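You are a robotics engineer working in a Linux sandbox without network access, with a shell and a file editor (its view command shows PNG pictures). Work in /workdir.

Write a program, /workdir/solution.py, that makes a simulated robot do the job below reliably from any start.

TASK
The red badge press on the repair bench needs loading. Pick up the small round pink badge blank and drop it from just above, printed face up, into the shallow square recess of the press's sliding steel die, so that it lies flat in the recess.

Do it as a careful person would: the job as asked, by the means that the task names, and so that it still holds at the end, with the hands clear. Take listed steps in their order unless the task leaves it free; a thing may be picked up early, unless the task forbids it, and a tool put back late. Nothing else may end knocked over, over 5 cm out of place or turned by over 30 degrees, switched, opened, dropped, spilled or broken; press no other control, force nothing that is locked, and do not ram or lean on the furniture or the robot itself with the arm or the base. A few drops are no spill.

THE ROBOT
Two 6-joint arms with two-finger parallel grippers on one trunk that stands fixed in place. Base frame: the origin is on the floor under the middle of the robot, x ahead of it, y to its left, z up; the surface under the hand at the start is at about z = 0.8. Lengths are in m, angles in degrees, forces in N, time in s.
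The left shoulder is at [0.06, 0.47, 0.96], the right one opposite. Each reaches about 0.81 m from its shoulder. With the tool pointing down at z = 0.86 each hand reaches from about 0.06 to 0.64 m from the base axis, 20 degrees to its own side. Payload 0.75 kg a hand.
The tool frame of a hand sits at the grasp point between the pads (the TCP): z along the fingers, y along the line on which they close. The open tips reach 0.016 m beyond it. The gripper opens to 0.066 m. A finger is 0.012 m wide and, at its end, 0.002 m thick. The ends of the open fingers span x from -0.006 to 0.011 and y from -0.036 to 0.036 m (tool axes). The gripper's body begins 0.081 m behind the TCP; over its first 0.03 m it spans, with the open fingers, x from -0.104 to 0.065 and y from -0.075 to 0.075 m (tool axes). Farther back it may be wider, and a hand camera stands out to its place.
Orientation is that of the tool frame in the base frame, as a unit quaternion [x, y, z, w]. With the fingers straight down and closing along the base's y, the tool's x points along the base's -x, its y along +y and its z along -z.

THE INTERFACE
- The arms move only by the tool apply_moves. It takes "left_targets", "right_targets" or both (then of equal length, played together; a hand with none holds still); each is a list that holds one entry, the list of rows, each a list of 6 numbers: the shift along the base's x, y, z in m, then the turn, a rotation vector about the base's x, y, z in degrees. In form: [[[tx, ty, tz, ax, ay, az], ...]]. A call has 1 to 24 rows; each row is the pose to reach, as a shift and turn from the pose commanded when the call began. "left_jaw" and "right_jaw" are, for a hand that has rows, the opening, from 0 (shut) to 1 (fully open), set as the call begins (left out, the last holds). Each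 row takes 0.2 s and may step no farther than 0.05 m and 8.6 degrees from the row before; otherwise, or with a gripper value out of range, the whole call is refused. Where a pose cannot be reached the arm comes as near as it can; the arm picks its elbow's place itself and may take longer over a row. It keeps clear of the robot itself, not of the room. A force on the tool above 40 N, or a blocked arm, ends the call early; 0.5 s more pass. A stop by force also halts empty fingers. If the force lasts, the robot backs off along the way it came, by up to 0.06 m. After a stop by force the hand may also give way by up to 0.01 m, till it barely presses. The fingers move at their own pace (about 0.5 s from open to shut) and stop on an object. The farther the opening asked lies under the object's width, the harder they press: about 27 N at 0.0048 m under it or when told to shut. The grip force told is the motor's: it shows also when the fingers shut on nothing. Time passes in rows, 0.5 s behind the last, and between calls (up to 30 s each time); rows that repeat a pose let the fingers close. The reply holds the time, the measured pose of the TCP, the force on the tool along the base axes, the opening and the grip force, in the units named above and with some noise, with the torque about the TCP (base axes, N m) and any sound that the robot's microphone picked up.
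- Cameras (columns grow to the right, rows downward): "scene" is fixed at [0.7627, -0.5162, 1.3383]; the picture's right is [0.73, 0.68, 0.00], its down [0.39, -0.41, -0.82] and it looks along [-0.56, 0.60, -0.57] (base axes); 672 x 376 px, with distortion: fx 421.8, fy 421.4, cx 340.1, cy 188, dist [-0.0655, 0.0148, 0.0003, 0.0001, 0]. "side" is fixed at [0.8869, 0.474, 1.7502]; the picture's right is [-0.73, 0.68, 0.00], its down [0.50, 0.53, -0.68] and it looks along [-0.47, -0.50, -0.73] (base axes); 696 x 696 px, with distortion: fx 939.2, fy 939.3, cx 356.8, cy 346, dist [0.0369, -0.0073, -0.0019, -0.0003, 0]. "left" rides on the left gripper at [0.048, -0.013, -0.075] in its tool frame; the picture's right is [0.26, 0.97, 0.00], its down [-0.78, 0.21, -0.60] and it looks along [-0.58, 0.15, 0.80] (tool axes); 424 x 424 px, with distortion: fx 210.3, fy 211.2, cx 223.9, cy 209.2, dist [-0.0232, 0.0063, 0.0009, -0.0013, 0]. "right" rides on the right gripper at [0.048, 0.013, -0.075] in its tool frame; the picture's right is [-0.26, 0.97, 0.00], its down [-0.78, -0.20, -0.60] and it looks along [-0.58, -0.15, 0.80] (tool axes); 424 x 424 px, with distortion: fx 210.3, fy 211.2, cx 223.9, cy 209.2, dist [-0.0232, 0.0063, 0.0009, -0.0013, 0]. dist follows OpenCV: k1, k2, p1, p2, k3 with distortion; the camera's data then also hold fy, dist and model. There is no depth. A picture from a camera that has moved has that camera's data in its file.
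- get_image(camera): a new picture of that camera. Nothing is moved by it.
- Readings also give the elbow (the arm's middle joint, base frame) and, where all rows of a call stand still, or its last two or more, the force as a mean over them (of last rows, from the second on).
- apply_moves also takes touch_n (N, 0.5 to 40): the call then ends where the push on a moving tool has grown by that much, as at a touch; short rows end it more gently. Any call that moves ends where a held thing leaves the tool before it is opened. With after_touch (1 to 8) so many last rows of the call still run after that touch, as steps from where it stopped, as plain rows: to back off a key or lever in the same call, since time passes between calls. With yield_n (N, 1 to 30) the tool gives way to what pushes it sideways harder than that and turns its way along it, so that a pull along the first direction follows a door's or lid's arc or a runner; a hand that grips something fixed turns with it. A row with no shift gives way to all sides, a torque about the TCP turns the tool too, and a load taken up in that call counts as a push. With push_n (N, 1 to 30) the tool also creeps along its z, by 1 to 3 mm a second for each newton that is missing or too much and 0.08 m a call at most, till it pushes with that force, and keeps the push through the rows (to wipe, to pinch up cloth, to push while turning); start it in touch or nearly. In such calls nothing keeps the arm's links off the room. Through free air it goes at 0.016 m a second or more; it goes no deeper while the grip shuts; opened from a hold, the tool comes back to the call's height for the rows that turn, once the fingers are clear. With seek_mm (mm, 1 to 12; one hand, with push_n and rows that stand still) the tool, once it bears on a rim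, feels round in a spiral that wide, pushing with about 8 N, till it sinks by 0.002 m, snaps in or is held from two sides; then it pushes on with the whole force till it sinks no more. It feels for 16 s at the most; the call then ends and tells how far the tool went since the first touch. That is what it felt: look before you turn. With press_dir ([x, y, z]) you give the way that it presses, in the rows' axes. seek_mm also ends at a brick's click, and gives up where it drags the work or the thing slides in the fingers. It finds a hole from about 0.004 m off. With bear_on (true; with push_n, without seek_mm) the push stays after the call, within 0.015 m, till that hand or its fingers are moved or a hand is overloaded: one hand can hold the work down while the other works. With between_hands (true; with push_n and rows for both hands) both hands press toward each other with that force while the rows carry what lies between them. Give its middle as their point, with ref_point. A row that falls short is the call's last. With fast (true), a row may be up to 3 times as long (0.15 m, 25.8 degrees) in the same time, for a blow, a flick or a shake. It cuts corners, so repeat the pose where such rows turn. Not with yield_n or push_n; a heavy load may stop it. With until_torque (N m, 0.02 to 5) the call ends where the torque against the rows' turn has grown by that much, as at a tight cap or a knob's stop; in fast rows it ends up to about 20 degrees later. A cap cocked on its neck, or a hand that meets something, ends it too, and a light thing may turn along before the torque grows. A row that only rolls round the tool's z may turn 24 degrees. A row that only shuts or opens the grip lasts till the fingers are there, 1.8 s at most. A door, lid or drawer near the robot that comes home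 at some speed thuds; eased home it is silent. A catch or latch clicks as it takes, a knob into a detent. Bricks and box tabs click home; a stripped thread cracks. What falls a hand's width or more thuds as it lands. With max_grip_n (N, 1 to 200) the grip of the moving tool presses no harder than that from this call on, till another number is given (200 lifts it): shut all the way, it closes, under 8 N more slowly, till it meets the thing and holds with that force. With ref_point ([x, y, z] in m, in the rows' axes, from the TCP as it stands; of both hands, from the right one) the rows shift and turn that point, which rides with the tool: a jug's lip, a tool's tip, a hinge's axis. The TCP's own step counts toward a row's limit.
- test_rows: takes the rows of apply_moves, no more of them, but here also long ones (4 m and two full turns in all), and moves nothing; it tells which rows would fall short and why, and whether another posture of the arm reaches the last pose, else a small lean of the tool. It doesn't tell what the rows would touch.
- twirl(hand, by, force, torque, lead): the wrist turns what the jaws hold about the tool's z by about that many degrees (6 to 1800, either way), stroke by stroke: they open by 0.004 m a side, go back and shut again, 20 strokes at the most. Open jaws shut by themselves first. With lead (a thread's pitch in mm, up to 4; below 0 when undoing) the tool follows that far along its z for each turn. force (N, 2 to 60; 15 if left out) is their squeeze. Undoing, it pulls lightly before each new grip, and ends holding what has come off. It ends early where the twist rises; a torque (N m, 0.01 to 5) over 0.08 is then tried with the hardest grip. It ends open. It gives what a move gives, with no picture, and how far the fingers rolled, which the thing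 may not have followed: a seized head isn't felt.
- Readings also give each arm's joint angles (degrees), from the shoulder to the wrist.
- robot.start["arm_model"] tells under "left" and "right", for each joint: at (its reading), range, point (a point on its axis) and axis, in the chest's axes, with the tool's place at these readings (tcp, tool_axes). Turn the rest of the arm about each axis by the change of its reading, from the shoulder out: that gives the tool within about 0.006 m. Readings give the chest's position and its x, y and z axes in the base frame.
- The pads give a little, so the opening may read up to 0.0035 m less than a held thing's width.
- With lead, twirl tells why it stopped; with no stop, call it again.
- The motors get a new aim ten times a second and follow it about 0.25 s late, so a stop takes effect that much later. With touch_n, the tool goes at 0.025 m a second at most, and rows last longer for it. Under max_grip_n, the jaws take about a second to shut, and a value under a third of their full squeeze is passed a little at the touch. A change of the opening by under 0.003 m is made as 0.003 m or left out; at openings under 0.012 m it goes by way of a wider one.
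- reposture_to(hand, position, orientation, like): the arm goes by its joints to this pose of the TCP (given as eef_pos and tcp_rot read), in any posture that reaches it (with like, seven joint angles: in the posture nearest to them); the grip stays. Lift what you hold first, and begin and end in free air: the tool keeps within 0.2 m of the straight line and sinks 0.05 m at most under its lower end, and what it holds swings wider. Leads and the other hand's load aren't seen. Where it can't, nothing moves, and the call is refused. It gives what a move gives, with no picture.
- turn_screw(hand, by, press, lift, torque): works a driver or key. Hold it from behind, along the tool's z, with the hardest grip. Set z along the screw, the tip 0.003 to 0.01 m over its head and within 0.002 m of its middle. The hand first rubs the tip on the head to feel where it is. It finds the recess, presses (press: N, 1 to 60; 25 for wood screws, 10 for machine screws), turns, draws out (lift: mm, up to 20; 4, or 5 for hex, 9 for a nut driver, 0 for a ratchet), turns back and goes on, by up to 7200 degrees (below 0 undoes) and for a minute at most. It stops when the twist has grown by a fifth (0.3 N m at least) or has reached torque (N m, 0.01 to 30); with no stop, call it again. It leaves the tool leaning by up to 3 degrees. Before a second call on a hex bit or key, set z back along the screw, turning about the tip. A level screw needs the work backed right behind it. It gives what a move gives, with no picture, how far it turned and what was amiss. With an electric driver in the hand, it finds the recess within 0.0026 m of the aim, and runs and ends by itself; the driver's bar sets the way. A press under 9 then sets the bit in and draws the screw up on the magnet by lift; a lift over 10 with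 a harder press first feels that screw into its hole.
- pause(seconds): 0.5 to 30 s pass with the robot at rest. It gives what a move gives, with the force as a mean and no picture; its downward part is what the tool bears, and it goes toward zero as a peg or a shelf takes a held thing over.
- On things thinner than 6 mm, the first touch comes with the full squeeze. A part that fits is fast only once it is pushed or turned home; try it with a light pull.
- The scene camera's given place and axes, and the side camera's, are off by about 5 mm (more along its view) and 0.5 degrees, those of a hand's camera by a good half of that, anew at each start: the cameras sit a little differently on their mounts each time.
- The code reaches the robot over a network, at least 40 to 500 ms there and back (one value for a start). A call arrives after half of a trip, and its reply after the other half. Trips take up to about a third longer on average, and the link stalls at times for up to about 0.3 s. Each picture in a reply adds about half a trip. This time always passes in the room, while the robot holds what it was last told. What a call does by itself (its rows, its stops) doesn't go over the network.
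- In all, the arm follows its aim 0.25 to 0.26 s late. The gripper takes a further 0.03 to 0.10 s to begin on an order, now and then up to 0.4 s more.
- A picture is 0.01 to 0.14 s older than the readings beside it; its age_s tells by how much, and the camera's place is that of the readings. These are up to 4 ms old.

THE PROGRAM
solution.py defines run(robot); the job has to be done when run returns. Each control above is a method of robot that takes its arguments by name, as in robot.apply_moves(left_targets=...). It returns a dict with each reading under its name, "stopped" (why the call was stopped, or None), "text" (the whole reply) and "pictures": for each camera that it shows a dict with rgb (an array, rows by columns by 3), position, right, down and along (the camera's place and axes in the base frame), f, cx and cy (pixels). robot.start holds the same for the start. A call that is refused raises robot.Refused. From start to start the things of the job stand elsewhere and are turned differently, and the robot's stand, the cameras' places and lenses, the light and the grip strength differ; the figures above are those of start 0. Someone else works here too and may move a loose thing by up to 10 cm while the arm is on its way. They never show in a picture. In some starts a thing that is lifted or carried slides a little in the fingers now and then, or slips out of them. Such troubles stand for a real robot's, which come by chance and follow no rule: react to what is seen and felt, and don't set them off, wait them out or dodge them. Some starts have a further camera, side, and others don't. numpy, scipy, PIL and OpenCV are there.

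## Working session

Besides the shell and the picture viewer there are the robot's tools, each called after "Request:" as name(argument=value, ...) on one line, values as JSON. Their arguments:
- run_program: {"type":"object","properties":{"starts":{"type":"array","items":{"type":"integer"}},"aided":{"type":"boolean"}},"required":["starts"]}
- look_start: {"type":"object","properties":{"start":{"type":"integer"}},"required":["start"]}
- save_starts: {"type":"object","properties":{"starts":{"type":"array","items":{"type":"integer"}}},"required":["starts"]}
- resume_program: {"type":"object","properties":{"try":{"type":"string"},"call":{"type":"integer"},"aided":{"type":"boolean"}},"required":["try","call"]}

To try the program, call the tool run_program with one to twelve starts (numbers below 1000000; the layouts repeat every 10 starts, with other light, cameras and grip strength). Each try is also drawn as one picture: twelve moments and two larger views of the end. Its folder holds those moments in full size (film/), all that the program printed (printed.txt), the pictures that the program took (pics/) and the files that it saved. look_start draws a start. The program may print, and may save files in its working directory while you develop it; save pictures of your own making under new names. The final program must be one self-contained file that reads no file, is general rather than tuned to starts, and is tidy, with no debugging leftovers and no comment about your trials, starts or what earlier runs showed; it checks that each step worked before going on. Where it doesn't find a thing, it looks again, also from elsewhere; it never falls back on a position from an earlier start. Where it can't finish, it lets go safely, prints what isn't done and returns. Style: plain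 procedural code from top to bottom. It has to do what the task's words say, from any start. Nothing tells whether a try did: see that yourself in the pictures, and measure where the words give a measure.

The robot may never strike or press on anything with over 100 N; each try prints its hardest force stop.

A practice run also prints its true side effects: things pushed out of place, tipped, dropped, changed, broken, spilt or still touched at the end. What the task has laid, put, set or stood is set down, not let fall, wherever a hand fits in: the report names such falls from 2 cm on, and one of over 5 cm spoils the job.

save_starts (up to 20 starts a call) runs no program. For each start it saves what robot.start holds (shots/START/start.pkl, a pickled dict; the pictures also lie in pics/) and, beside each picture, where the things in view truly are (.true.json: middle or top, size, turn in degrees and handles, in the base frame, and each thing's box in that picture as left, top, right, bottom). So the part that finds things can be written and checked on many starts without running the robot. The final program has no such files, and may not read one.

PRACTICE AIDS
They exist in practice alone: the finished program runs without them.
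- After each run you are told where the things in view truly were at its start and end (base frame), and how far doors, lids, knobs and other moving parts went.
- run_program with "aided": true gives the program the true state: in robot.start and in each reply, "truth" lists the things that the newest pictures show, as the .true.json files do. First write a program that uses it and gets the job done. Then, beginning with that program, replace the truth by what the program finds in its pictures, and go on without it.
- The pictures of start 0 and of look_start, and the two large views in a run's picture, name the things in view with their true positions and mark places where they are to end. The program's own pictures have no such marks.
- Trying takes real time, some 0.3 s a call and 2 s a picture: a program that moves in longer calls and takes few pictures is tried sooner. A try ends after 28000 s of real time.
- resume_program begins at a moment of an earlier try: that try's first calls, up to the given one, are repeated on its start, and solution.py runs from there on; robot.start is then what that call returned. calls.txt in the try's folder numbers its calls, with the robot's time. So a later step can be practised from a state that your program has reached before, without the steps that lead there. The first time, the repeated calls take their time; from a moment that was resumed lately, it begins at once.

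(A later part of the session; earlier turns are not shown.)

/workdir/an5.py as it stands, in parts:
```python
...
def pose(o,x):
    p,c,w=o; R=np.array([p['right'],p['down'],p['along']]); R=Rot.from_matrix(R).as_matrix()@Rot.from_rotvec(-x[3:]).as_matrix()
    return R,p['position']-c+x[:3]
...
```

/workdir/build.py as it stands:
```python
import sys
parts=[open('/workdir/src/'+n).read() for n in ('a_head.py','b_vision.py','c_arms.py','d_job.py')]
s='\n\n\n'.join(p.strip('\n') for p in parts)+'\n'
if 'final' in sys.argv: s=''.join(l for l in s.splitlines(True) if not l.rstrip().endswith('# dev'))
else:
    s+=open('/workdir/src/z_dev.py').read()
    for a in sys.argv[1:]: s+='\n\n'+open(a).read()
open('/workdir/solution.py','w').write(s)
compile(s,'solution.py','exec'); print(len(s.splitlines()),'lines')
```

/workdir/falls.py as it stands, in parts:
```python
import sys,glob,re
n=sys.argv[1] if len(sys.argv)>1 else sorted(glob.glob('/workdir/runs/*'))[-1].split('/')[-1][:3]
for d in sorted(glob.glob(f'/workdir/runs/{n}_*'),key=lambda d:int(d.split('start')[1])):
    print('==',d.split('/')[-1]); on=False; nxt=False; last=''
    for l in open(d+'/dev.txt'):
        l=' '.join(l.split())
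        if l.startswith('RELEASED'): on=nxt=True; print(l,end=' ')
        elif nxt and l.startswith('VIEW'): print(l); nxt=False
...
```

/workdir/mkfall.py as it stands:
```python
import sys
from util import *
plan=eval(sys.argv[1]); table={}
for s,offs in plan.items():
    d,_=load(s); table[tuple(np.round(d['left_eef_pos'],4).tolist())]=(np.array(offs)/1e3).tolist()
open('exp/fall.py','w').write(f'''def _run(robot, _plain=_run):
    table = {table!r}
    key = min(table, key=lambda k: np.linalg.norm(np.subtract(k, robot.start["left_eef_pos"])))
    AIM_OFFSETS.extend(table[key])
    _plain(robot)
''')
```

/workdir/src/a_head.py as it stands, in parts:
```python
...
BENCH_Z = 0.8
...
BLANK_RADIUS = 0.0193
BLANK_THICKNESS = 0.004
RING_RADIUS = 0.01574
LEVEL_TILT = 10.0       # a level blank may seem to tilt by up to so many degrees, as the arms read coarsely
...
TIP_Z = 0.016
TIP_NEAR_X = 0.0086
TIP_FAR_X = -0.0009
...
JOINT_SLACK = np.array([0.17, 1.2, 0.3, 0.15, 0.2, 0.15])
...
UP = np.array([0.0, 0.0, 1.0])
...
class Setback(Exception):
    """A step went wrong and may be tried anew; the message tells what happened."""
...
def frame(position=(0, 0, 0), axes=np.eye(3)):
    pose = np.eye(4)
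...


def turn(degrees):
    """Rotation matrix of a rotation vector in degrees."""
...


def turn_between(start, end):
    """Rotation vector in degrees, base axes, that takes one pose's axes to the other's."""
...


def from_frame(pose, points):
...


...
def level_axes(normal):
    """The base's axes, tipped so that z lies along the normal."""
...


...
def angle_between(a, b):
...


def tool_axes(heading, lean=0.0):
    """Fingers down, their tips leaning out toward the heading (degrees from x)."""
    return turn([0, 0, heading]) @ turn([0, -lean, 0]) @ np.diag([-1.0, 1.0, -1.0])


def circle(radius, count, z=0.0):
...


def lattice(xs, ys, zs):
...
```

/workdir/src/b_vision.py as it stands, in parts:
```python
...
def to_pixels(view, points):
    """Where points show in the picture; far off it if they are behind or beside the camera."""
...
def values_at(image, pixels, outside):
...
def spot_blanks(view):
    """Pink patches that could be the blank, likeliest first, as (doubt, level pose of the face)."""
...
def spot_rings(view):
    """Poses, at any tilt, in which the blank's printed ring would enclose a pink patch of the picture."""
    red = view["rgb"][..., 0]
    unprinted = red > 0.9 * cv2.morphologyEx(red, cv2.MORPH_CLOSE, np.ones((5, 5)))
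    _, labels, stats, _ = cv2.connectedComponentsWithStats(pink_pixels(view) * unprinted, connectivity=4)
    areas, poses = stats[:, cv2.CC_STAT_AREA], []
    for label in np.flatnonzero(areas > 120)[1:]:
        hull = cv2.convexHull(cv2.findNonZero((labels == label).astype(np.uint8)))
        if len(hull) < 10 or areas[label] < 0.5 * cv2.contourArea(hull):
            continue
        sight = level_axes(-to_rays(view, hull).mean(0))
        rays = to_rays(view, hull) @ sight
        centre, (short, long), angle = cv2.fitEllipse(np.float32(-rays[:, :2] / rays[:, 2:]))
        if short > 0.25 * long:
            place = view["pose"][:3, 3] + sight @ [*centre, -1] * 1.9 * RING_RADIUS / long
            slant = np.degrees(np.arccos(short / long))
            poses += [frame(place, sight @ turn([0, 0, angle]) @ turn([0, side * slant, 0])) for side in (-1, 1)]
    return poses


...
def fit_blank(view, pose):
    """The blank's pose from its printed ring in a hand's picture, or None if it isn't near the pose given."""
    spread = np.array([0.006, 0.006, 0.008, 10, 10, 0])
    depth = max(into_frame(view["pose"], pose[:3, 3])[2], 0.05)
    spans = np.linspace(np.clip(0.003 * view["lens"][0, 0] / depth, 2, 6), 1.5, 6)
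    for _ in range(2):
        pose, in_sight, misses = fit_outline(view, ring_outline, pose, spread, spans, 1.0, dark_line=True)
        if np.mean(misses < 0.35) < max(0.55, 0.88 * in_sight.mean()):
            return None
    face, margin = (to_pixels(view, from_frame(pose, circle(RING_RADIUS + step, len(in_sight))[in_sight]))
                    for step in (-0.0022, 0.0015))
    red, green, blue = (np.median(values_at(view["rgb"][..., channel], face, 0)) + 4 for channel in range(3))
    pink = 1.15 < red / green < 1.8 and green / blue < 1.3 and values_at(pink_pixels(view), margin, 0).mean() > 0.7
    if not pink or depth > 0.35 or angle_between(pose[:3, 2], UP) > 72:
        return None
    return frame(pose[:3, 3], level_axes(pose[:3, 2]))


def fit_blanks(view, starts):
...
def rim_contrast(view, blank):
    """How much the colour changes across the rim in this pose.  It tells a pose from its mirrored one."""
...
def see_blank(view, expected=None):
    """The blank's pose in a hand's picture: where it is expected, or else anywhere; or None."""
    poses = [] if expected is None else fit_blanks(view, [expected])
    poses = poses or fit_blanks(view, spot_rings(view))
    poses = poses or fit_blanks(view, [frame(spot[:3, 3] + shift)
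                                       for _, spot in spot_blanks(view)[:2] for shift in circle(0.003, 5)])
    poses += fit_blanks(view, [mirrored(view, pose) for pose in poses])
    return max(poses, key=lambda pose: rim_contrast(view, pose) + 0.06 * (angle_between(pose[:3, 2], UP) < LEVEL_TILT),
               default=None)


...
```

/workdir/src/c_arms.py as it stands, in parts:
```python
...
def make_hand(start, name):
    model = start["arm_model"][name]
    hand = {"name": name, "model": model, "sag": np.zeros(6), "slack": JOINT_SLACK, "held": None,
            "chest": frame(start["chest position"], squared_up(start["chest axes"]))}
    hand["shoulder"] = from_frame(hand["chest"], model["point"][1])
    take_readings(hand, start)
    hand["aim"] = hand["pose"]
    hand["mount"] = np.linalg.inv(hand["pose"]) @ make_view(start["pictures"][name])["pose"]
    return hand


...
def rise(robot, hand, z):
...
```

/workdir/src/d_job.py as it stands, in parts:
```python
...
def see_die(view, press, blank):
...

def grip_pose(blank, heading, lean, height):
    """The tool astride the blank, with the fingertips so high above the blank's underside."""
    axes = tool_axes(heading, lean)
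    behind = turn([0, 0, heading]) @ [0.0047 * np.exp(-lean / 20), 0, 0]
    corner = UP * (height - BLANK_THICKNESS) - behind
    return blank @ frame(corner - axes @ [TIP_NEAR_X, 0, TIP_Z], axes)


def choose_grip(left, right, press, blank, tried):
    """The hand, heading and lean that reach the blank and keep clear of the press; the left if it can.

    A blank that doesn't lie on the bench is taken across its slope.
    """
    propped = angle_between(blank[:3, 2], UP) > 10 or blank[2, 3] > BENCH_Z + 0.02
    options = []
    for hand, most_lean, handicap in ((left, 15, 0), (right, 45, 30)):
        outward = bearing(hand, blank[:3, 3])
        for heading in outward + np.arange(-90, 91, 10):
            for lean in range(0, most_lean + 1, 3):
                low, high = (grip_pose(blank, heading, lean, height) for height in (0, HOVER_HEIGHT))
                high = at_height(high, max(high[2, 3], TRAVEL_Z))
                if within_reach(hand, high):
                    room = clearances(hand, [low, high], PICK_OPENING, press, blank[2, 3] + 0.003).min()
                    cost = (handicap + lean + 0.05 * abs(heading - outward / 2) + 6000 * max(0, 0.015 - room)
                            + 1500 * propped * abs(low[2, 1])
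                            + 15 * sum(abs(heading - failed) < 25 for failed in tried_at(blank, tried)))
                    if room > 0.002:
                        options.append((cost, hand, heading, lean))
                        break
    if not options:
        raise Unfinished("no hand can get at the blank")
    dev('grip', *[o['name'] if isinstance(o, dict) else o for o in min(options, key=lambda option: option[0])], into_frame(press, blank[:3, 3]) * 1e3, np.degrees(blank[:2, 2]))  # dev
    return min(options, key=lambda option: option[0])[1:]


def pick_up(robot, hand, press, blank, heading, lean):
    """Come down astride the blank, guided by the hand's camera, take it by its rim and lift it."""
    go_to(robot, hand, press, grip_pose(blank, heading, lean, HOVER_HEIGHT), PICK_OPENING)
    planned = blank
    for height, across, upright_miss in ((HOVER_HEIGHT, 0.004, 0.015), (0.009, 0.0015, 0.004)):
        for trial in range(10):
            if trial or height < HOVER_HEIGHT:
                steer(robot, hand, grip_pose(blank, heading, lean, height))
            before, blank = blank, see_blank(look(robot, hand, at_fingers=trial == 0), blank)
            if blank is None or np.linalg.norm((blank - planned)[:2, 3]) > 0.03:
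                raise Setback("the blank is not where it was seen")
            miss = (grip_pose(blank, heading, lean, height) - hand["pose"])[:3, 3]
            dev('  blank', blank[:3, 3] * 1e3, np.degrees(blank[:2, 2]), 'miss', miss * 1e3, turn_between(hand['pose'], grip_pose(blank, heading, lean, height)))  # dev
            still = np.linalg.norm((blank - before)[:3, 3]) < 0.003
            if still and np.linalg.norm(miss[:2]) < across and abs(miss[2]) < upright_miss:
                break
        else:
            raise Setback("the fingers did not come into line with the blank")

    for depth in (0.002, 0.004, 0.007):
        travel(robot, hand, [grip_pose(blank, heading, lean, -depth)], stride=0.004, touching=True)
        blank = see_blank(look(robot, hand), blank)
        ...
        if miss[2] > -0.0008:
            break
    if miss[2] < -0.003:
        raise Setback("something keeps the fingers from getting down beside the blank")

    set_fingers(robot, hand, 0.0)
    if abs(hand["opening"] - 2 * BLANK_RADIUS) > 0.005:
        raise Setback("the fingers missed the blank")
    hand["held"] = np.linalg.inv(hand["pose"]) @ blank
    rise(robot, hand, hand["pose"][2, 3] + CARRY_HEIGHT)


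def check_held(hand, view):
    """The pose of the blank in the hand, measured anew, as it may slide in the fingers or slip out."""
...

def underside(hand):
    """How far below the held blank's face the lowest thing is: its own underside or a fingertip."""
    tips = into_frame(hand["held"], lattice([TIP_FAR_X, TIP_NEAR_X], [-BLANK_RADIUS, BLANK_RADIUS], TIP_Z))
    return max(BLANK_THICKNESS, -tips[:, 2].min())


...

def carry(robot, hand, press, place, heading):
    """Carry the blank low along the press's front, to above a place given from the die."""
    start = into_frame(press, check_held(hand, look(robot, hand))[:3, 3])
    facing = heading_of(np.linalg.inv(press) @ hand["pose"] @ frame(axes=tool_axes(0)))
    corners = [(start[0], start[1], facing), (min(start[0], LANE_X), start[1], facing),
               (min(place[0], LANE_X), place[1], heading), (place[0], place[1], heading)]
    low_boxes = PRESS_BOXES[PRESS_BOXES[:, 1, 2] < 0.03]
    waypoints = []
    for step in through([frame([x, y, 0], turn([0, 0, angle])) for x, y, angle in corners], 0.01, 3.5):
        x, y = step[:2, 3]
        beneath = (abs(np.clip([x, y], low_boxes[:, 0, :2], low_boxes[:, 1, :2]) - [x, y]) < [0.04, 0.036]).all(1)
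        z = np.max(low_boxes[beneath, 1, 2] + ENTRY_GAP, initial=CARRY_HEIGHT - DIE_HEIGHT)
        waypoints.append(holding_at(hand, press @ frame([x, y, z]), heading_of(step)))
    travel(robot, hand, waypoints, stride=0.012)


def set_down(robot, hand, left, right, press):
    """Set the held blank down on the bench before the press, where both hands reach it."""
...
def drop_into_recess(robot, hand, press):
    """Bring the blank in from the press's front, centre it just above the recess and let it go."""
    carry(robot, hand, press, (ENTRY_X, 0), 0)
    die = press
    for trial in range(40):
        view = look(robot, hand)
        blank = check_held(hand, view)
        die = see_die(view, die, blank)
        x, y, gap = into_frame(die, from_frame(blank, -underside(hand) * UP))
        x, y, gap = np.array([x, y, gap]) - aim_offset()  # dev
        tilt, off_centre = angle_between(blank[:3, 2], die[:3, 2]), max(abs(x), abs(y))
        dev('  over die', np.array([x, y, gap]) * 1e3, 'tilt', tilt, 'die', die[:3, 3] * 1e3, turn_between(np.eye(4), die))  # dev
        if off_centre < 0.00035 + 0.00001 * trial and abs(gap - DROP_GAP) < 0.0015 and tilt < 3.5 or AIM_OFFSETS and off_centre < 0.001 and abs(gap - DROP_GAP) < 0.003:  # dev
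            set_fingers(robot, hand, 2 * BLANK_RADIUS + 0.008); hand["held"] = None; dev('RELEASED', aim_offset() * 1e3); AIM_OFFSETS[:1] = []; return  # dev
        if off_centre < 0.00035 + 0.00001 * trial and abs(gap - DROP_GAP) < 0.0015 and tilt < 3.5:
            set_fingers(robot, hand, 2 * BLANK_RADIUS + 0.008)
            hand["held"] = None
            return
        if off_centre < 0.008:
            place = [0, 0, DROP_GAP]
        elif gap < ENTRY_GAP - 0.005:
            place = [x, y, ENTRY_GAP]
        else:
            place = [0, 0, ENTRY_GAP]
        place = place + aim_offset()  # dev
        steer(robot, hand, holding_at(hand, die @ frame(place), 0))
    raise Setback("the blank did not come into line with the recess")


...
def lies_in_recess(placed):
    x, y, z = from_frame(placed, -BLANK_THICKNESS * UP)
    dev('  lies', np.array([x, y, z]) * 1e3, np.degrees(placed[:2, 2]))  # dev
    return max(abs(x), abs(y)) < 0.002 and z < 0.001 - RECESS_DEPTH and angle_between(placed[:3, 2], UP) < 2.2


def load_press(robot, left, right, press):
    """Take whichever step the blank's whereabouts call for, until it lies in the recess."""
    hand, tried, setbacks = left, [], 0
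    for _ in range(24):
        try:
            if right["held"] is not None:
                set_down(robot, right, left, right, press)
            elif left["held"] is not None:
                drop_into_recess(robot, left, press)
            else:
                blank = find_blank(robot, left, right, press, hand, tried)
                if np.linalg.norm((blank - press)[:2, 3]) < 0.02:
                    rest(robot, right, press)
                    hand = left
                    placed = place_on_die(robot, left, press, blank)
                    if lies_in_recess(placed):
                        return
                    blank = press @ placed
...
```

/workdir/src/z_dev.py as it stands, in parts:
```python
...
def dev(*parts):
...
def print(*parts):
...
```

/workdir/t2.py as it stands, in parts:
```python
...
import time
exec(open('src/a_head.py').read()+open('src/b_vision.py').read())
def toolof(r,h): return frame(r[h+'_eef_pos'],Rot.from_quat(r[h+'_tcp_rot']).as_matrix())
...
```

```bash
cd /workdir && python - <<'E'
p='src/b_vision.py'; s=open(p).read()
old=s[s.index('    face, margin = (to_pixels'):s.index('    return frame(pose[:3, 3], level_axes(pose[:3, 2]))')]
new='''    face, margin = (to_pixels(view, from_frame(pose, circle(RING_RADIUS + step, len(in_sight))[in_sight]))
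                    for step in (-0.0022, 0.0015))
    red, green, blue = (np.median(values_at(view["rgb"][..., channel], face, 0)) + 4 for channel in range(3))
    alike = abs(values_at(view["rosy"], margin, 0) - values_at(view["rosy"], face, 0)) < 0.12
    pink = 1.15 < red / green < 1.9 and green / blue < 1.3 and alike.mean() > 0.6
    slant = angle_between(pose[:3, 2], view["pose"][:3, 3] - pose[:3, 3])
    if not pink or depth > 0.35 or slant > 75 or angle_between(pose[:3, 2], UP) > 72:
        return None
'''
s=s.replace(old,new)
s=s.replace('''    poses = poses or fit_blanks(view, [frame(spot[:3, 3] + shift)
                                       for _, spot in spot_blanks(view)[:2] for shift in circle(0.003, 5)])
''','''    poses = poses or fit_blanks(view, [frame(spot[:3, 3] + shift) for _, spot in spot_blanks(view)[:3]
                                       for shift in (np.zeros(3), *circle(0.004, 6))])
''')
s=s.replace('''    """Poses, at any tilt, in which the blank's printed ring would enclose a pink patch of the picture."""''','''    """Poses, at any tilt, in which the blank's printed ring or its rim would enclose a pink patch."""''')
s=s.replace('''            place = view["pose"][:3, 3] + sight @ [*centre, -1] * 1.9 * RING_RADIUS / long
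            slant = np.degrees(np.arccos(short / long))
            poses += [frame(place, sight @ turn([0, 0, angle]) @ turn([0, side * slant, 0])) for side in (-1, 1)]
''','''            ray, slant = sight @ [*centre, -1] / long, np.degrees(np.arccos(short / long))
            poses += [frame(view["pose"][:3, 3] + width * ray, sight @ turn([0, 0, angle]) @ turn([0, tilt, 0]))
                      for width in (1.9 * RING_RADIUS, 2 * BLANK_RADIUS) for tilt in (-slant, slant)]
''')
open(p,'w').write(s)

p='src/c_arms.py'; s=open(p).read()
s=s.replace('''"slack": JOINT_SLACK, "held": None,
''','''"slack": JOINT_SLACK, "held": None, "lean": 0,
''')
open(p,'w').write(s)

p='src/d_job.py'; s=open(p).read()
old=s[s.index('def grip_pose('):s.index('def choose_grip(')]
new='''def tilt_of(blank):
    return angle_between(blank[:3, 2], UP)


def grip_pose(blank, heading, lean, height):
    """The tool astride the blank, with the fingertips so high above its underside.  A steep tilt isn't followed."""
    tilt = turn_between(frame(), frame(axes=level_axes(blank[:3, 2]))) * min(1, LEVEL_TILT / (tilt_of(blank) + 1e-9))
    axes = tool_axes(heading, lean)
    behind = turn([0, 0, heading]) @ [0.0047 * np.exp(-lean / 20), 0, 0]
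    corner = UP * (height - BLANK_THICKNESS) - behind
    return frame(blank[:3, 3], turn(tilt)) @ frame(corner - axes @ [TIP_NEAR_X, 0, TIP_Z], axes)


'''
s=s.replace(old,new)
s=s.replace('''    propped = angle_between(blank[:3, 2], UP) > 10 or blank[2, 3] > BENCH_Z + 0.02
''','''    propped = tilt_of(blank) > LEVEL_TILT or blank[2, 3] > BENCH_Z + 0.02
    slope = propped * blank[:3, 2] / max(0.09, np.linalg.norm(blank[:2, 2]))
''')
s=s.replace('''+ 1500 * propped * abs(low[2, 1])''','''+ 130 * abs(slope @ tool_axes(heading)[:, 1])''')
s=s.replace('''            if blank is None or np.linalg.norm((blank - planned)[:2, 3]) > 0.03:
                raise Setback("the blank is not where it was seen")
''','''            if blank is None or np.linalg.norm((blank - planned)[:2, 3]) > 0.03:
                raise Setback("the blank is not where it was seen")
            if tilt_of(blank) > tilt_of(planned) + 1.5 * LEVEL_TILT:
                raise Setback("the blank lies more steeply than it seemed")
''')
s=s.replace('''    hand["held"] = np.linalg.inv(hand["pose"]) @ blank
    rise(''','''    hand["held"], hand["lean"] = np.linalg.inv(hand["pose"]) @ blank, lean
    rise(''')
old=s[s.index('def underside('):s.index('def carry(')]
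new='''def askew(hand):
    """Whether the blank is tilted so far in the fingers that it has to be set down and taken anew."""
    return angle_between(tool_axes(0, hand["lean"]) @ hand["held"][:3, 2], UP) > LEVEL_TILT


def carrying_axes(hand):
    """The tool's axes at heading 0: those that hold the blank level, unless it is askew."""
    axes = tool_axes(0, hand["lean"])
    return axes if askew(hand) else level_axes(axes @ hand["held"][:3, 2]).T @ axes


def underside(hand):
    """How far below the middle of the carried blank's face the lowest thing is: its own rim or a fingertip."""
    points = np.vstack([from_frame(hand["held"], circle(BLANK_RADIUS, 24, -BLANK_THICKNESS)),
                        lattice([TIP_FAR_X, TIP_NEAR_X], [-BLANK_RADIUS, BLANK_RADIUS], TIP_Z)])
    return np.max((hand["held"][:3, 3] - points) @ carrying_axes(hand)[2])


def holding_at(hand, place, heading):
    """The tool pose, at this heading, that puts the held blank on a place."""
    axes = turn([0, 0, heading]) @ carrying_axes(hand)
    return place @ frame(UP * underside(hand) - axes @ hand["held"][:3, 3], axes)


'''
s=s.replace(old,new)
s=s.replace('''        blank = check_held(hand, view)
        die = see_die(view, die, blank)
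''','''        blank = check_held(hand, view)
        if askew(hand):
            raise Setback("the blank has tilted in the fingers")
        die = see_die(view, die, blank)
''')
s=s.replace('''            if right["held"] is not None:
                set_down(robot, right, left, right, press)
            elif left["held"] is not None:
                drop_into_recess(robot, left, press)
''','''            if hand["held"] is not None and (hand is right or askew(hand)):
                set_down(robot, hand, left, right, press)
            elif hand["held"] is not None:
                drop_into_recess(robot, hand, press)
''')
s=s.replace('''angle_between(placed[:3, 2], UP) < 2.2''','''tilt_of(placed) < 2.2''')
s=s.replace('''def tilt_of(blank):
    return angle_between(blank[:3, 2], UP)


''','')
open(p,'w').write(s)
p='src/b_vision.py'; s=open(p).read()
s=s.replace('angle_between(pose[:3, 2], UP)','tilt_of(pose)')
s=s.replace('''    return max(poses, key=lambda pose: rim_contrast(view, pose) + 0.06 * (tilt_of(pose) < LEVEL_TILT),
               default=None)''','''    return max(poses, key=lambda pose: rim_contrast(view, pose) + 0.06 * (tilt_of(pose) < LEVEL_TILT), default=None)''')
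open(p,'w').write(s)
p='src/a_head.py'; s=open(p).read()
s=s.replace('''def tool_axes(heading''','''def tilt_of(pose):
    return angle_between(pose[:3, 2], UP)


def tool_axes(heading''')
open(p,'w').write(s)
E
python build.py; time OMP_NUM_THREADS=1 OPENBLAS_NUM_THREADS=1 python t16.py; python t17.py
# in-hand tilt vs lean in earlier runs
python - <<'E'
import glob,re,numpy as np
out=[]
for d in sorted(glob.glob('/workdir/runs/01[3-6]_*')+glob.glob('/workdir/runs/020_*')):
    lean=0;w=0
    for l in open(d+'/dev.txt'):
        l=l.strip()
        if l.startswith('grip'): lean=float(l.split()[4])
        if l.startswith('held'):
            t=np.array(re.findall(r'\[(.*?)\]',l)[1].split(),float); w=max(w,np.hypot(np.degrees(np.arcsin(abs(np.radians(t[0]))))-lean,t[1]))
    out.append(round(w,1))
print(list(map(float,out)))
E
```

```text
1122 lines
1218 mean t 0.18875155190528908 max 0.5869383811950684
new only 154 old only [('014_start11', 1, 1, None), ('015_start10', 1, 3, None), ('015_start16', 1, 3, None), ('015_start18', 0, 4, None), ('015_start20', 1, 2, None), ('015_start22', 1, 2, None), ('016_start27', 2, 17, 0), ('016_start27', 4, 16, 0), ('020_start98', 0, 6, None)]
wrong 4
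   021_start17 6 26 0 [ 0.005 -0.001 -0.003] 0.15
   021_start17 33 38 27 [ 0.004 -0.005  0.002] 0.19
   021_start17 40 39 27 [ 0.004 -0.005  0.003] 0.19
   021_start17 47 38 27 [ 0.004 -0.005  0.002] 0.2
   021_start17 51 39 27 [ 0.004 -0.005  0.002] 0.19
   021_start17 96 39 27 [ 0.004 -0.005  0.002] 0.19
   021_start37 51 37 56 [ 0.004 -0.007  0.004] 0.21
wrong 6
   021_start17 6 26 0 [ 0.005 -0.001 -0.003] 0.15
   021_start17 33 38 27 [ 0.004 -0.005  0.002] 0.19
   021_start17 37 36 27 [ 0.004 -0.005  0.002] 0.19
   021_start17 40 39 27 [ 0.004 -0.005  0.003] 0.19
   021_start17 47 38 27 [ 0.004 -0.005  0.002] 0.2
   021_start17 51 39 27 [ 0.004 -0.005  0.002] 0.19
   021_start17 72 38 27 [ 0.004 -0.005  0.002] 0.19
   021_start17 96 39 27 [ 0.004 -0.005  0.002] 0.19
   021_start17 103 36 27 [ 0.004 -0.005  0.002] 0.19
   021_start37 51 37 56 [ 0.004 -0.007  0.004] 0.21
[[0.0002 0.0007]
 [0.0011 0.0024]
 [0.0073 0.0124]
 [1.4195 0.3462]]
[34.4, 33.4, 28.2, 59.4, 0.0, 35.3, 31.8, 32.3, 13.3, 32.9, 36.3, 45.5, 33.3, 60.5, 32.2, 12.9, 33.0, 36.5, 33.4, 34.1, 33.8, 47.9, 28.2, 0.0, 76.4, 13.0, 0.6, 0.4, 0.5, 0.1, 0.4, 0.2]
real	4m22.106s
user	7m3.961s
sys	0m0.635s
```

```bash
cd /workdir && grep -E "^grip|held" runs/015_start12/dev.txt | head -12; grep -E "^grip|held" runs/020_start27/dev.txt | head -5; python - <<'E'
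import glob,re,numpy as np
out=[]
for d in sorted(glob.glob('/workdir/runs/01[3-6]_*')+glob.glob('/workdir/runs/020_*')):
    lean=0;w=0
    for l in open(d+'/dev.txt'):
        l=l.strip()
        if l.startswith('grip'): lean=float(l.split('[')[0].split()[-1])
        if l.startswith('held'):
            t=np.array(re.findall(r'\[(.*?)\]',l)[1].split(),float); w=max(w,np.hypot(np.degrees(np.arcsin(abs(np.radians(t[0]))))-lean,t[1]))
    out.append(round(w,1))
print(list(map(float,out)))
E
```

```text
grip 30.11 0.1484 right 15.69 0
  held [ 5.31 -0.25 11.87] [-0.28 -0.17] w 0.0367
   call 25 t 45.3 F [-5.6, -5.7, -2.3] w 0 18 stopped in row 14 (right hand): the held thing left the tool; the commanded pose is now the measured one 
PRINT Trying again: the right arm stopped: stopped in row 14 (right hand): the held thing left the tool; the commanded pose is now the measured one.
grip 30.07 0.1125 right 22.92 0
  held [ 5.74 -0.18 12.15] [-0.18 -0.19] w 0.0372
  held [ 5.74 -0.18 12.16] [-0.16 -0.1 ] w 0.0372
grip 0.07854 0.01984 left -33.14 0
  held [ 4.94  0.13 11.86] [-0.18 -0.17] w 0.037
  held [ 4.94  0.14 11.88] [-0.15 -0.16] w 0.037
  held [ 4.95  0.14 11.88] [-0.11 -0.11] w 0.037
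  held [ 4.94  0.14 11.89] [-0.08 -0.12] w 0.037
grip 1.308 left -52.31 0 [  -9.97 -123.82  -38.14] [0. 0.]
  held [ 3.63  0.19 11.98] [-0.47  0.35] w 0.0374
  held [ 3.62  0.19 12.01] [-0.41  0.33] w 0.0374
  held [ 3.63  0.19 11.98] [-0.46  0.32] w 0.0374
  held [ 3.62  0.19 12.02] [-0.41  0.31] w 0.0374
[0.6, 0.5, 0.5, 0.5, 0.0, 0.4, 0.1, 0.5, 0.6, 0.3, 0.6, 0.4, 0.3, 0.5, 0.7, 0.1, 0.6, 0.6, 0.3, 0.2, 0.5, 0.9, 0.2, 0.0, 0.9, 0.2, 0.6, 0.4, 0.5, 0.1, 0.4, 0.2]
```

```bash
cd /workdir && sed -i 's/@ hand\["held"\]\[:3, 2\], UP) > LEVEL_TILT/@ hand["held"][:3, 2], UP) > 6/' src/d_job.py && grep -n "> 6$" src/d_job.py; cat exp/fall.py; python build.py exp/fall.py
```

```text
228:    return angle_between(tool_axes(0, hand["lean"]) @ hand["held"][:3, 2], UP) > 6
def _run(robot, _plain=_run):
    table = {(0.2805, 0.2162, 1.1206): [[-0.062, 0.0, 0.008], [-0.01, 0.0, 0.008], [0.0, 0.005, 0.002]], (0.355, 0.3188, 1.096): [[-0.075, 0.0, 0.005], [-0.02, 0.0, 0.008]], (0.2876, 0.2066, 1.0187): [[-0.085, 0.0, -0.003], [-0.03, 0.0, 0.008]], (0.3498, 0.3086, 1.0504): [[-0.05, 0.0, 0.008], [0.003, -0.004, 0.002]], (0.2313, 0.1755, 1.0351): [[-0.04, 0.0, 0.008], [-0.004, -0.004, 0.002]]}
    key = min(table, key=lambda k: np.linalg.norm(np.subtract(k, robot.start["left_eef_pos"])))
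    AIM_OFFSETS.extend(table[key])
    _plain(robot)
1129 lines
```

Request:
run_program(starts=[7,17,37,47], aided=true)

```text
start 7: the program ran to its end; ended at 185 s after 129 calls; force stops 0; side effects: none; picture: runs/022_start7/film.png
truly, at the start (base frame, m): badge blank middle [0.394, 0.029, 0.802], turned 73.0 degrees; badge press die cup top [0.41, 0.16, 0.837], turned 0.0 degrees; badge press lever middle [0.41, 0.239, 1.139], turned to -0.0 degrees (shut 0.0, open 55.0); badge press ram middle [0.41, 0.275, 0.9], slid to 0.0 (shut 0.0, open 0.029); battery tester bay spring middle [0.545, 0.004, 0.827], slid to -0.0 (shut 0.0, open 0.003); battery tester test button middle [0.57, -0.034, 0.829], slid to -0.0 (shut 0.0, open 0.002); badge press die middle [0.41, 0.155, 0.829], slid to 0.0 (shut 0.0, open 0.115); battery tester middle [0.585, -0.015, 0.816], turned -90.0 degrees; badge press middle [0.41, 0.24, 0.895], turned 0.0 degrees; yellow patch cable middle [0.601, -0.21, 0.804]; flat batteries tray middle [0.56, 0.145, 0.808], turned -90.0 degrees; battery middle [0.69, 0.049, 0.811], turned -90.0 degrees; felt bench block middle [0.715, -0.005, 0.812], turned -90.0 degrees; battery middle [0.69, 0.083, 0.811], turned -90.0 degrees; solder reel middle [0.56, 0.28, 0.813], turned -90.0 degrees; battery tray middle [0.69, 0.1, 0.807], turned -90.0 degrees
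truly, at the end (base frame, m): badge blank middle [0.41, 0.16, 0.839], turned -137.0 degrees; badge press die cup top [0.41, 0.16, 0.837], turned 0.0 degrees; badge press ram middle [0.41, 0.275, 0.9], slid to 0.0 (shut 0.0, open 0.029); badge press middle [0.41, 0.24, 0.895], turned 0.0 degrees; badge press die middle [0.41, 0.156, 0.829], slid to 0.0001 (shut 0.0, open 0.115); badge press lever middle [0.41, 0.239, 1.139], turned to -0.0 degrees (shut 0.0, open 55.0); solder reel middle [0.56, 0.28, 0.813], turned -90.0 degrees; grey patch cable middle [0.601, -0.36, 0.804]; yellow patch cable middle [0.601, -0.21, 0.804]; flat batteries tray middle [0.56, 0.145, 0.808], turned -90.0 degrees; pedal board middle [0.58, 0.42, 0.81], turned -95.0 degrees; cassette middle [0.57, -0.56, 0.804], turned -98.0 degrees; battery tester test button middle [0.57, -0.034, 0.829], slid to -0.0 (shut 0.0, open 0.002); battery tester bay spring middle [0.545, 0.004, 0.827], slid to -0.0 (shut 0.0, open 0.003)
truly, parts that move: badge press lever turns from 0 (shut) to 55 (open) degrees: -0 at the start, -0 to -0 on the way, -0 at the end; badge press ram slides from 0 (shut) to 29 (open) mm: 0 at the start, 0 to 0 on the way, 0 at the end; battery tester bay spring slides from 0 (shut) to 3 (open) mm: -0 at the start, -0 to -0 on the way, -0 at the end; battery tester test button slides from 0 (shut) to 2 (open) mm: -0 at the start, -0 to -0 on the way, -0 at the end; badge press die slides from 0 (shut) to 115 (open) mm: 0 at the start, 0 to 0.1 on the way, 0.1 at the end
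The blank lies flat in the die's recess, printed face up.

start 17: the program ran to its end; ended at 278 s after 157 calls; force stops 0; side effects: none; picture: runs/022_start17/film.png
truly, at the start (base frame, m): badge blank middle [0.394, 0.029, 0.802], turned 73.0 degrees; badge press die cup top [0.41, 0.16, 0.837], turned 0.0 degrees; badge press lever middle [0.41, 0.239, 1.139], turned to -0.0 degrees (shut 0.0, open 55.0); badge press ram middle [0.41, 0.275, 0.9], slid to 0.0 (shut 0.0, open 0.029); badge press middle [0.41, 0.24, 0.895], turned 0.0 degrees; badge press die middle [0.41, 0.155, 0.829], slid to 0.0 (shut 0.0, open 0.115); battery tester bay spring middle [0.545, 0.004, 0.827], slid to -0.0 (shut 0.0, open 0.003); solder reel middle [0.56, 0.28, 0.813], turned -90.0 degrees; battery tester test button middle [0.57, -0.034, 0.829], slid to -0.0 (shut 0.0, open 0.002); battery tester middle [0.585, -0.015, 0.816], turned -90.0 degrees; pedal board middle [0.58, 0.42, 0.81], turned -95.0 degrees; flat batteries tray middle [0.56, 0.145, 0.808], turned -90.0 degrees; yellow patch cable middle [0.601, -0.21, 0.804]; brass tip cleaner middle [0.67, 0.26, 0.815], turned -90.0 degrees; weak valves tray middle [0.56, 0.58, 0.808], turned -90.0 degrees
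truly, at the end (base frame, m): badge blank middle [0.41, 0.16, 0.839], turned -141.0 degrees; badge press die cup top [0.41, 0.16, 0.837], turned 0.0 degrees; badge press ram middle [0.41, 0.275, 0.9], slid to 0.0 (shut 0.0, open 0.029); badge press middle [0.41, 0.24, 0.895], turned 0.0 degrees; badge press die middle [0.41, 0.155, 0.829], slid to 0.0002 (shut 0.0, open 0.115); badge press lever middle [0.41, 0.239, 1.139], turned to -0.0 degrees (shut 0.0, open 55.0); solder reel middle [0.56, 0.28, 0.813], turned -90.0 degrees; grey patch cable middle [0.601, -0.36, 0.804]; flat batteries tray middle [0.56, 0.145, 0.808], turned -90.0 degrees; yellow patch cable middle [0.601, -0.21, 0.804]; pedal board middle [0.58, 0.42, 0.81], turned -95.0 degrees; cassette middle [0.57, -0.56, 0.804], turned -98.0 degrees; battery tester bay spring middle [0.545, 0.004, 0.827], slid to -0.0 (shut 0.0, open 0.003); battery tester test button middle [0.57, -0.034, 0.829], slid to -0.0 (shut 0.0, open 0.002)
truly, parts that move: badge press lever turns from 0 (shut) to 55 (open) degrees: -0 at the start, -0 to -0 on the way, -0 at the end; badge press ram slides from 0 (shut) to 29 (open) mm: 0 at the start, 0 to 0 on the way, 0 at the end; badge press die slides from 0 (shut) to 115 (open) mm: 0 at the start, 0 to 0.2 on the way, 0.2 at the end; battery tester bay spring slides from 0 (shut) to 3 (open) mm: -0 at the start, -0 to -0 on the way, -0 at the end; battery tester test button slides from 0 (shut) to 2 (open) mm: -0 at the start, -0 to -0 on the way, -0 at the end
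Trying again: the left arm stopped: stopped in row 11 (left hand): the held thing left the tool; the commanded pose is now the measured one.
Trying again: the blank is no longer in the hand.
Trying again: the fingers missed the blank.
Trying again: the left arm stopped: stopped in row 8 (left hand): the held thing left the tool; the commanded pose is now the measured one.
Trying again: the blank is no longer in the hand.
The blank lies flat in the die's recess, printed face up.

start 37: the program ran to its end; ended at 171 s after 111 calls; force stops 0; side effects: none; picture: runs/022_start37/film.png
truly, at the start (base frame, m): badge blank middle [0.394, 0.029, 0.802], turned 73.0 degrees; badge press die cup top [0.41, 0.16, 0.837], turned 0.0 degrees; badge press lever middle [0.41, 0.239, 1.139], turned to -0.0 degrees (shut 0.0, open 55.0); badge press ram middle [0.41, 0.275, 0.9], slid to 0.0 (shut 0.0, open 0.029); badge press middle [0.41, 0.24, 0.895], turned 0.0 degrees; badge press die middle [0.41, 0.155, 0.829], slid to 0.0 (shut 0.0, open 0.115); solder reel middle [0.56, 0.28, 0.813], turned -90.0 degrees; flat batteries tray middle [0.56, 0.145, 0.808], turned -90.0 degrees; battery tester bay spring middle [0.545, 0.004, 0.827], slid to -0.0 (shut 0.0, open 0.003); battery tester test button middle [0.57, -0.034, 0.829], slid to -0.0 (shut 0.0, open 0.002); battery tester middle [0.585, -0.015, 0.816], turned -90.0 degrees; pedal board middle [0.58, 0.42, 0.81], turned -95.0 degrees; yellow patch cable middle [0.601, -0.21, 0.804]; brass tip cleaner middle [0.67, 0.26, 0.815], turned -90.0 degrees
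truly, at the end (base frame, m): badge blank middle [0.41, 0.161, 0.839], turned 17.0 degrees; badge press die cup top [0.41, 0.16, 0.837], turned 0.0 degrees; badge press ram middle [0.41, 0.275, 0.9], slid to 0.0 (shut 0.0, open 0.029); badge press middle [0.41, 0.24, 0.895], turned 0.0 degrees; badge press die middle [0.41, 0.155, 0.829], slid to 0.0001 (shut 0.0, open 0.115); badge press lever middle [0.41, 0.239, 1.139], turned to -0.0 degrees (shut 0.0, open 55.0); solder reel middle [0.56, 0.28, 0.813], turned -90.0 degrees; grey patch cable middle [0.601, -0.36, 0.804]; yellow patch cable middle [0.601, -0.21, 0.804]; flat batteries tray middle [0.56, 0.145, 0.808], turned -90.0 degrees; pedal board middle [0.58, 0.42, 0.81], turned -95.0 degrees; cassette middle [0.57, -0.56, 0.804], turned -98.0 degrees; battery tester bay spring middle [0.545, 0.004, 0.827], slid to -0.0 (shut 0.0, open 0.003); battery tester test button middle [0.57, -0.034, 0.829], slid to -0.0 (shut 0.0, open 0.002)
truly, parts that move: badge press lever turns from 0 (shut) to 55 (open) degrees: -0 at the start, -0 to -0 on the way, -0 at the end; badge press ram slides from 0 (shut) to 29 (open) mm: 0 at the start, 0 to 0 on the way, 0 at the end; badge press die slides from 0 (shut) to 115 (open) mm: 0 at the start, 0 to 0.1 on the way, 0.1 at the end; battery tester bay spring slides from 0 (shut) to 3 (open) mm: -0 at the start, -0 to -0 on the way, -0 at the end; battery tester test button slides from 0 (shut) to 2 (open) mm: -0 at the start, -0 to -0 on the way, -0 at the end
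The blank lies flat in the die's recess, printed face up.

start 47: the program ran to its end; ended at 137 s after 97 calls; force stops 0; side effects: none; picture: runs/022_start47/film.png
truly, at the start (base frame, m): badge blank middle [0.394, 0.029, 0.802], turned 73.0 degrees; badge press die cup top [0.41, 0.16, 0.837], turned 0.0 degrees; badge press lever middle [0.41, 0.239, 1.139], turned to -0.0 degrees (shut 0.0, open 55.0); badge press ram middle [0.41, 0.275, 0.9], slid to 0.0 (shut 0.0, open 0.029); badge press middle [0.41, 0.24, 0.895], turned 0.0 degrees; badge press die middle [0.41, 0.155, 0.829], slid to 0.0 (shut 0.0, open 0.115); solder reel middle [0.56, 0.28, 0.813], turned -90.0 degrees; pedal board middle [0.58, 0.42, 0.81], turned -95.0 degrees; battery tester test button middle [0.57, -0.034, 0.829], slid to -0.0 (shut 0.0, open 0.002); flat batteries tray middle [0.56, 0.145, 0.808], turned -90.0 degrees; battery tester middle [0.585, -0.015, 0.816], turned -90.0 degrees; brass tip cleaner middle [0.67, 0.26, 0.815], turned -90.0 degrees; weak valves tray middle [0.56, 0.58, 0.808], turned -90.0 degrees; yellow patch cable middle [0.601, -0.21, 0.804]; preamp board middle [0.7, 0.42, 0.81], turned -86.0 degrees; battery middle [0.69, 0.151, 0.811], turned -90.0 degrees
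truly, at the end (base frame, m): badge blank middle [0.41, 0.16, 0.839], turned -180.0 degrees; badge press die cup top [0.41, 0.16, 0.837], turned 0.0 degrees; badge press ram middle [0.41, 0.275, 0.9], slid to 0.0 (shut 0.0, open 0.029); badge press middle [0.41, 0.24, 0.895], turned 0.0 degrees; badge press die middle [0.41, 0.155, 0.829], slid to 0.0 (shut 0.0, open 0.115); badge press lever middle [0.41, 0.239, 1.139], turned to -0.0 degrees (shut 0.0, open 55.0); solder reel middle [0.56, 0.28, 0.813], turned -90.0 degrees; grey patch cable middle [0.601, -0.36, 0.804]; yellow patch cable middle [0.601, -0.21, 0.804]; flat batteries tray middle [0.56, 0.145, 0.808], turned -90.0 degrees; pedal board middle [0.58, 0.42, 0.81], turned -95.0 degrees; cassette middle [0.57, -0.56, 0.804], turned -98.0 degrees; battery tester test button middle [0.57, -0.034, 0.829], slid to -0.0 (shut 0.0, open 0.002)
truly, parts that move: badge press lever turns from 0 (shut) to 55 (open) degrees: -0 at the start, -0 to -0 on the way, -0 at the end; badge press ram slides from 0 (shut) to 29 (open) mm: 0 at the start, 0 to 0 on the way, 0 at the end; badge press die slides from 0 (shut) to 115 (open) mm: 0 at the start, 0 to 0 on the way, 0 at the end; battery tester test button slides from 0 (shut) to 2 (open) mm: -0 at the start, -0 to -0 on the way, -0 at the end; battery tester bay spring slides from 0 (shut) to 3 (open) mm: -0 at the start, -0 to -0 on the way, -0 at the end
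The blank lies flat in the die's recess, printed face up.
```

```bash
cd /workdir && python falls.py 022 | cut -c1-150
```

```text
== 022_start7
RELEASED [-62. 0. 8.] VIEW 14 left call 33 [[0.345, 0.159, 0.818]]
     grip 43.12 left -7.43 0 [-62.56 -1.5 -20.1 ] [-2.42 -0.67]
     down [-1.4 -0.88 0.53] [-0.07 0.03 0.02]
     held [ 5.2 0.25 11.44] [0.11 0.01] w 0.0366
RELEASED [-10. 0. 8.] VIEW 26 left call 59 [[0.401, 0.159, 0.841]]
     lies [-9.3 -0.8 -0.82] [ 5.86 -0.07]
     grip 73.89 left -2.694 0 [-8.9 -0.81 3.15] [ 5.85 -0.32]
     down [-1.52 0.17 -1.11] [-0.02 0.48 -0.16]
     down [-1.61 0.21 -1.16] [ 0.11 0.43 -0.17]
     down [-1.77 0.43 -1.23] [ 0.21 0.53 -0.17]
     held [ 6.62 0.13 13.19] [-0.68 -0.14] w 0.0369
RELEASED [0. 5. 2.] VIEW 41 left call 90 [[0.41, 0.165, 0.841]]
     lies [ 0.32 4.81 -1.24] [ 0.04 -4.71]
     grip 48.9 left -91.47 0 [0.32 4.49 2.74] [-0.17 -4.71]
     down [-0.36 -0.4 -1.08] [-0.03 0.23 -0.16]
     down [-0.42 -0.29 -1.03] [0.19 0.25 0.33]
     down [-0.6 -0.03 -1.06] [0.16 0.31 0.33]
     held [ 3.62 0.15 13.08] [-0.36 0.32] w 0.0366
RELEASED [0. 0. 0.] VIEW 58 left call 127 [[0.41, 0.16, 0.839]]
     lies [ 0.03 -0.19 -2.8 ] [-0.01 -0.09]
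     PRINT The blank lies flat in the die's recess, printed face up.
== 022_start17
RELEASED [-75. 0. 5.] VIEW 35 left call 85 [[0.335, 0.159, 0.818]]
     grip 0.7912 left -8.353 0 [-71.96 -1.18 -20.2 ] [-2.59 -0.88]
     down [-0.33 -0.09 0.41] [ 0.07 -0.05 0.02]
     held [ 4.16 0.18 11.58] [ 0.3 -0.06] w 0.0367
RELEASED [-20. 0. 8.] VIEW 45 left call 107 [[0.392, 0.16, 0.842]]
     lies [-18.04 0.35 -0.12] [ 8.21 -0.29]
     grip 69.83 left -3.31 0 [-17.46 0.33 3.84] [ 8.19 -0.61]
     down [-0.98 0.18 -0.66] [ 0.05 0.23 -0.09]
     held [ 4.96 0.11 12.81] [-0.18 -0.05] w 0.0367
     PRINT Trying again: the left arm stopped: stopped in row 8 (left hand): the held thing left the tool; the commanded pose is now th
     PRINT Trying again: the blank is no longer in the hand.
     grip 47.86 left -114 0 [-23.2 -1.53 3.17] [-2.43 -1.33]
     down [-2.29 0.84 0.39] [-0.07 0.38 -0.13]
     held [ 4.37 0.17 11.43] [0.29 0.47] w 0.0372
RELEASED [0. 0. 0.] VIEW 66 left call 155 [[0.41, 0.16, 0.839]]
     lies [ 0.26 -0.05 -2.87] [-0.12 -0.2 ]
     PRINT The blank lies flat in the die's recess, printed face up.
== 022_start37
RELEASED [-85. 0. -3.] VIEW 17 left call 39 [[0.319, 0.16, 0.811]]
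     grip 59.56 left -0.1066 0 [-88.81 0.15 -28.59] [-27.46 -0.82]
     down [ 0.61 -3.01 3.71] [-0.45 -0.13 0.08]
     held [2.6 0.03 8.52] [17.9 0.8] w 0.0367
     grip 0.08048 left -33.22 0 [-107.74 -160.07 -36.71] [-2.66 -1. ]
     down [-0.8 -0.22 0.34] [0.08 0.05 0.14]
     held [ 4.44 0.05 11.68] [-0.01 0.02] w 0.0366
RELEASED [-30. 0. 8.] VIEW 36 left call 84 [[0.379, 0.159, 0.842]]
     grip 24.28 left 25.67 0 [-28.96 0.75 4.57] [-2.2 -1.39]
     down [-1.39 -0.18 0.64] [ 0.04 0.38 -0.09]
     held [ 4.82 0.02 11.59] [-0.11 -0.3 ] w 0.0364
RELEASED [0. 0. 0.] VIEW 47 left call 109 [[0.41, 0.161, 0.839]]
     lies [ 0.12 0.61 -2.92] [-0.12 -0.11]
     PRINT The blank lies flat in the die's recess, printed face up.
== 022_start47
RELEASED [-50. 0. 8.] VIEW 16 left call 37 [[0.344, 0.162, 0.818]]
     grip 40.54 left -7.192 0 [-63.39 3.38 -20.55] [-2.18 -1.21]
     down [-0.99 -0.23 0.39] [0.06 0.58 0.04]
     held [ 4.84 0.13 11.49] [-0.56 0.08] w 0.0369
RELEASED [ 3. -4. 2.] VIEW 26 left call 59 [[0.413, 0.157, 0.841]]
     lies [ 2.98 -3.4 -0.55] [-4.62 4.76]
     grip 48.85 left -52.07 0 [ 2.66 -3.06 3.42] [-4.47 4.9 ]
     down [ 0.21 -0.53 -1.3 ] [0.07 0.03 0.25]
     down [-1.75 1.02 -1.53] [0.5 0.47 0.31]
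     down [-1.73 0.96 -1.47] [ 0.5 0.43 -0.1 ]
     held [ 6.07 0.21 13.18] [-0.26 -0.16] w 0.0375
RELEASED [0. 0. 0.] VIEW 43 left call 95 [[0.41, 0.16, 0.839]]
     lies [-0.08 -0.04 -2.78] [-0.13 0.02]
     PRINT The blank lies flat in the die's recess, printed face up.
```

```bash
cd /workdir && grep -nE "^grip|^  down|PRINT|spots|^VIEW" runs/022_start17/dev.txt | cut -c1-150 | awk '!/VIEW/{if(v)print v; v=""; print} /VIEW/{v=$0}' | head -32; python mkfall.py "{40:[[-47,0,8],[-54,6,8]],41:[[-44,-3,8],[-57,0,10]],42:[[-52,-8,8],[-67,4,8]],43:[[-49,10,8],[-80,0,4]],44:[[-42,3,8],[-36,0,8]],46:[[-60,-30,8],[-72,-50,8]]}"; python build.py exp/fall.py
```

```text
18:VIEW 4 left call 7 [[0.394, 0.029, 0.802]]
22:spots [(np.float64(0.13), array([394.,  24., 804.])), (np.float64(1.04), array([423., 100., 804.])), (np.float64(1.21), array([264., 371., 804.]))]
23:grip 1.319 left -52.75 0 [  -9.23 -128.01  -35.46] [0. 0.]
43:VIEW 9 left call 21 [[0.394, 0.029, 0.802]]
44:  down [-1.1  -0.42  0.06] [-0.07  0.06 -0.14]
48:VIEW 10 left call 24 [[0.393, 0.032, 0.816]]
52:PRINT Trying again: the left arm stopped: stopped in row 11 (left hand): the held thing left the tool; the commanded pose is now the measured one.
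53:VIEW 11 left call 27 [[0.348, 0.158, 0.822]]
54:PRINT Trying again: the blank is no longer in the hand.
58:VIEW 12 left call 30 [[0.348, 0.158, 0.822]]
59:grip 3.845 left 2.817 0 [-59.88  -1.11 -17.58] [-16.14  -0.62]
78:VIEW 17 left call 40 [[0.348, 0.158, 0.822]]
79:  down [-1.81 -1.27  0.78] [0.06 0.33 0.06]
81:PRINT Trying again: the fingers missed the blank.
85:VIEW 18 left call 44 [[0.348, 0.158, 0.822]]
86:grip 18.62 left 1.918 0 [-65.87  -4.6   -4.37] [-16.22  -0.25]
105:VIEW 23 left call 54 [[0.348, 0.158, 0.822]]
106:  down [-1.08 -0.03  2.12] [ 0.33  0.22 -0.12]
122:VIEW 26 left call 64 [[0.295, 0.002, 0.802]]
123:grip 0.0804 left -33.22 0 [-106.78 -160.6   -35.74] [-3.02 -0.52]
135:VIEW 29 left call 70 [[0.295, 0.002, 0.802]]
136:  down [-1.15  1.39  0.28] [ 0.07  0.   -0.08]
165:VIEW 35 left call 85 [[0.335, 0.159, 0.818]]
166:grip 0.7912 left -8.353 0 [-71.96  -1.18 -20.2 ] [-2.59 -0.88]
181:VIEW 39 left call 93 [[0.335, 0.159, 0.818]]
182:  down [-0.33 -0.09  0.41] [ 0.07 -0.05  0.02]
212:VIEW 46 left call 108 [[0.392, 0.16, 0.842]]
214:grip 69.83 left -3.31 0 [-17.46   0.33   3.84] [ 8.19 -0.61]
230:VIEW 50 left call 116 [[0.392, 0.16, 0.842]]
231:  down [-0.98  0.18 -0.66] [ 0.05  0.23 -0.09]
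239:VIEW 52 left call 121 [[0.35, 0.158, 0.855]]
243:PRINT Trying again: the left arm stopped: stopped in row 8 (left hand): the held thing left the tool; the commanded pose is now the measured one.
1129 lines
```

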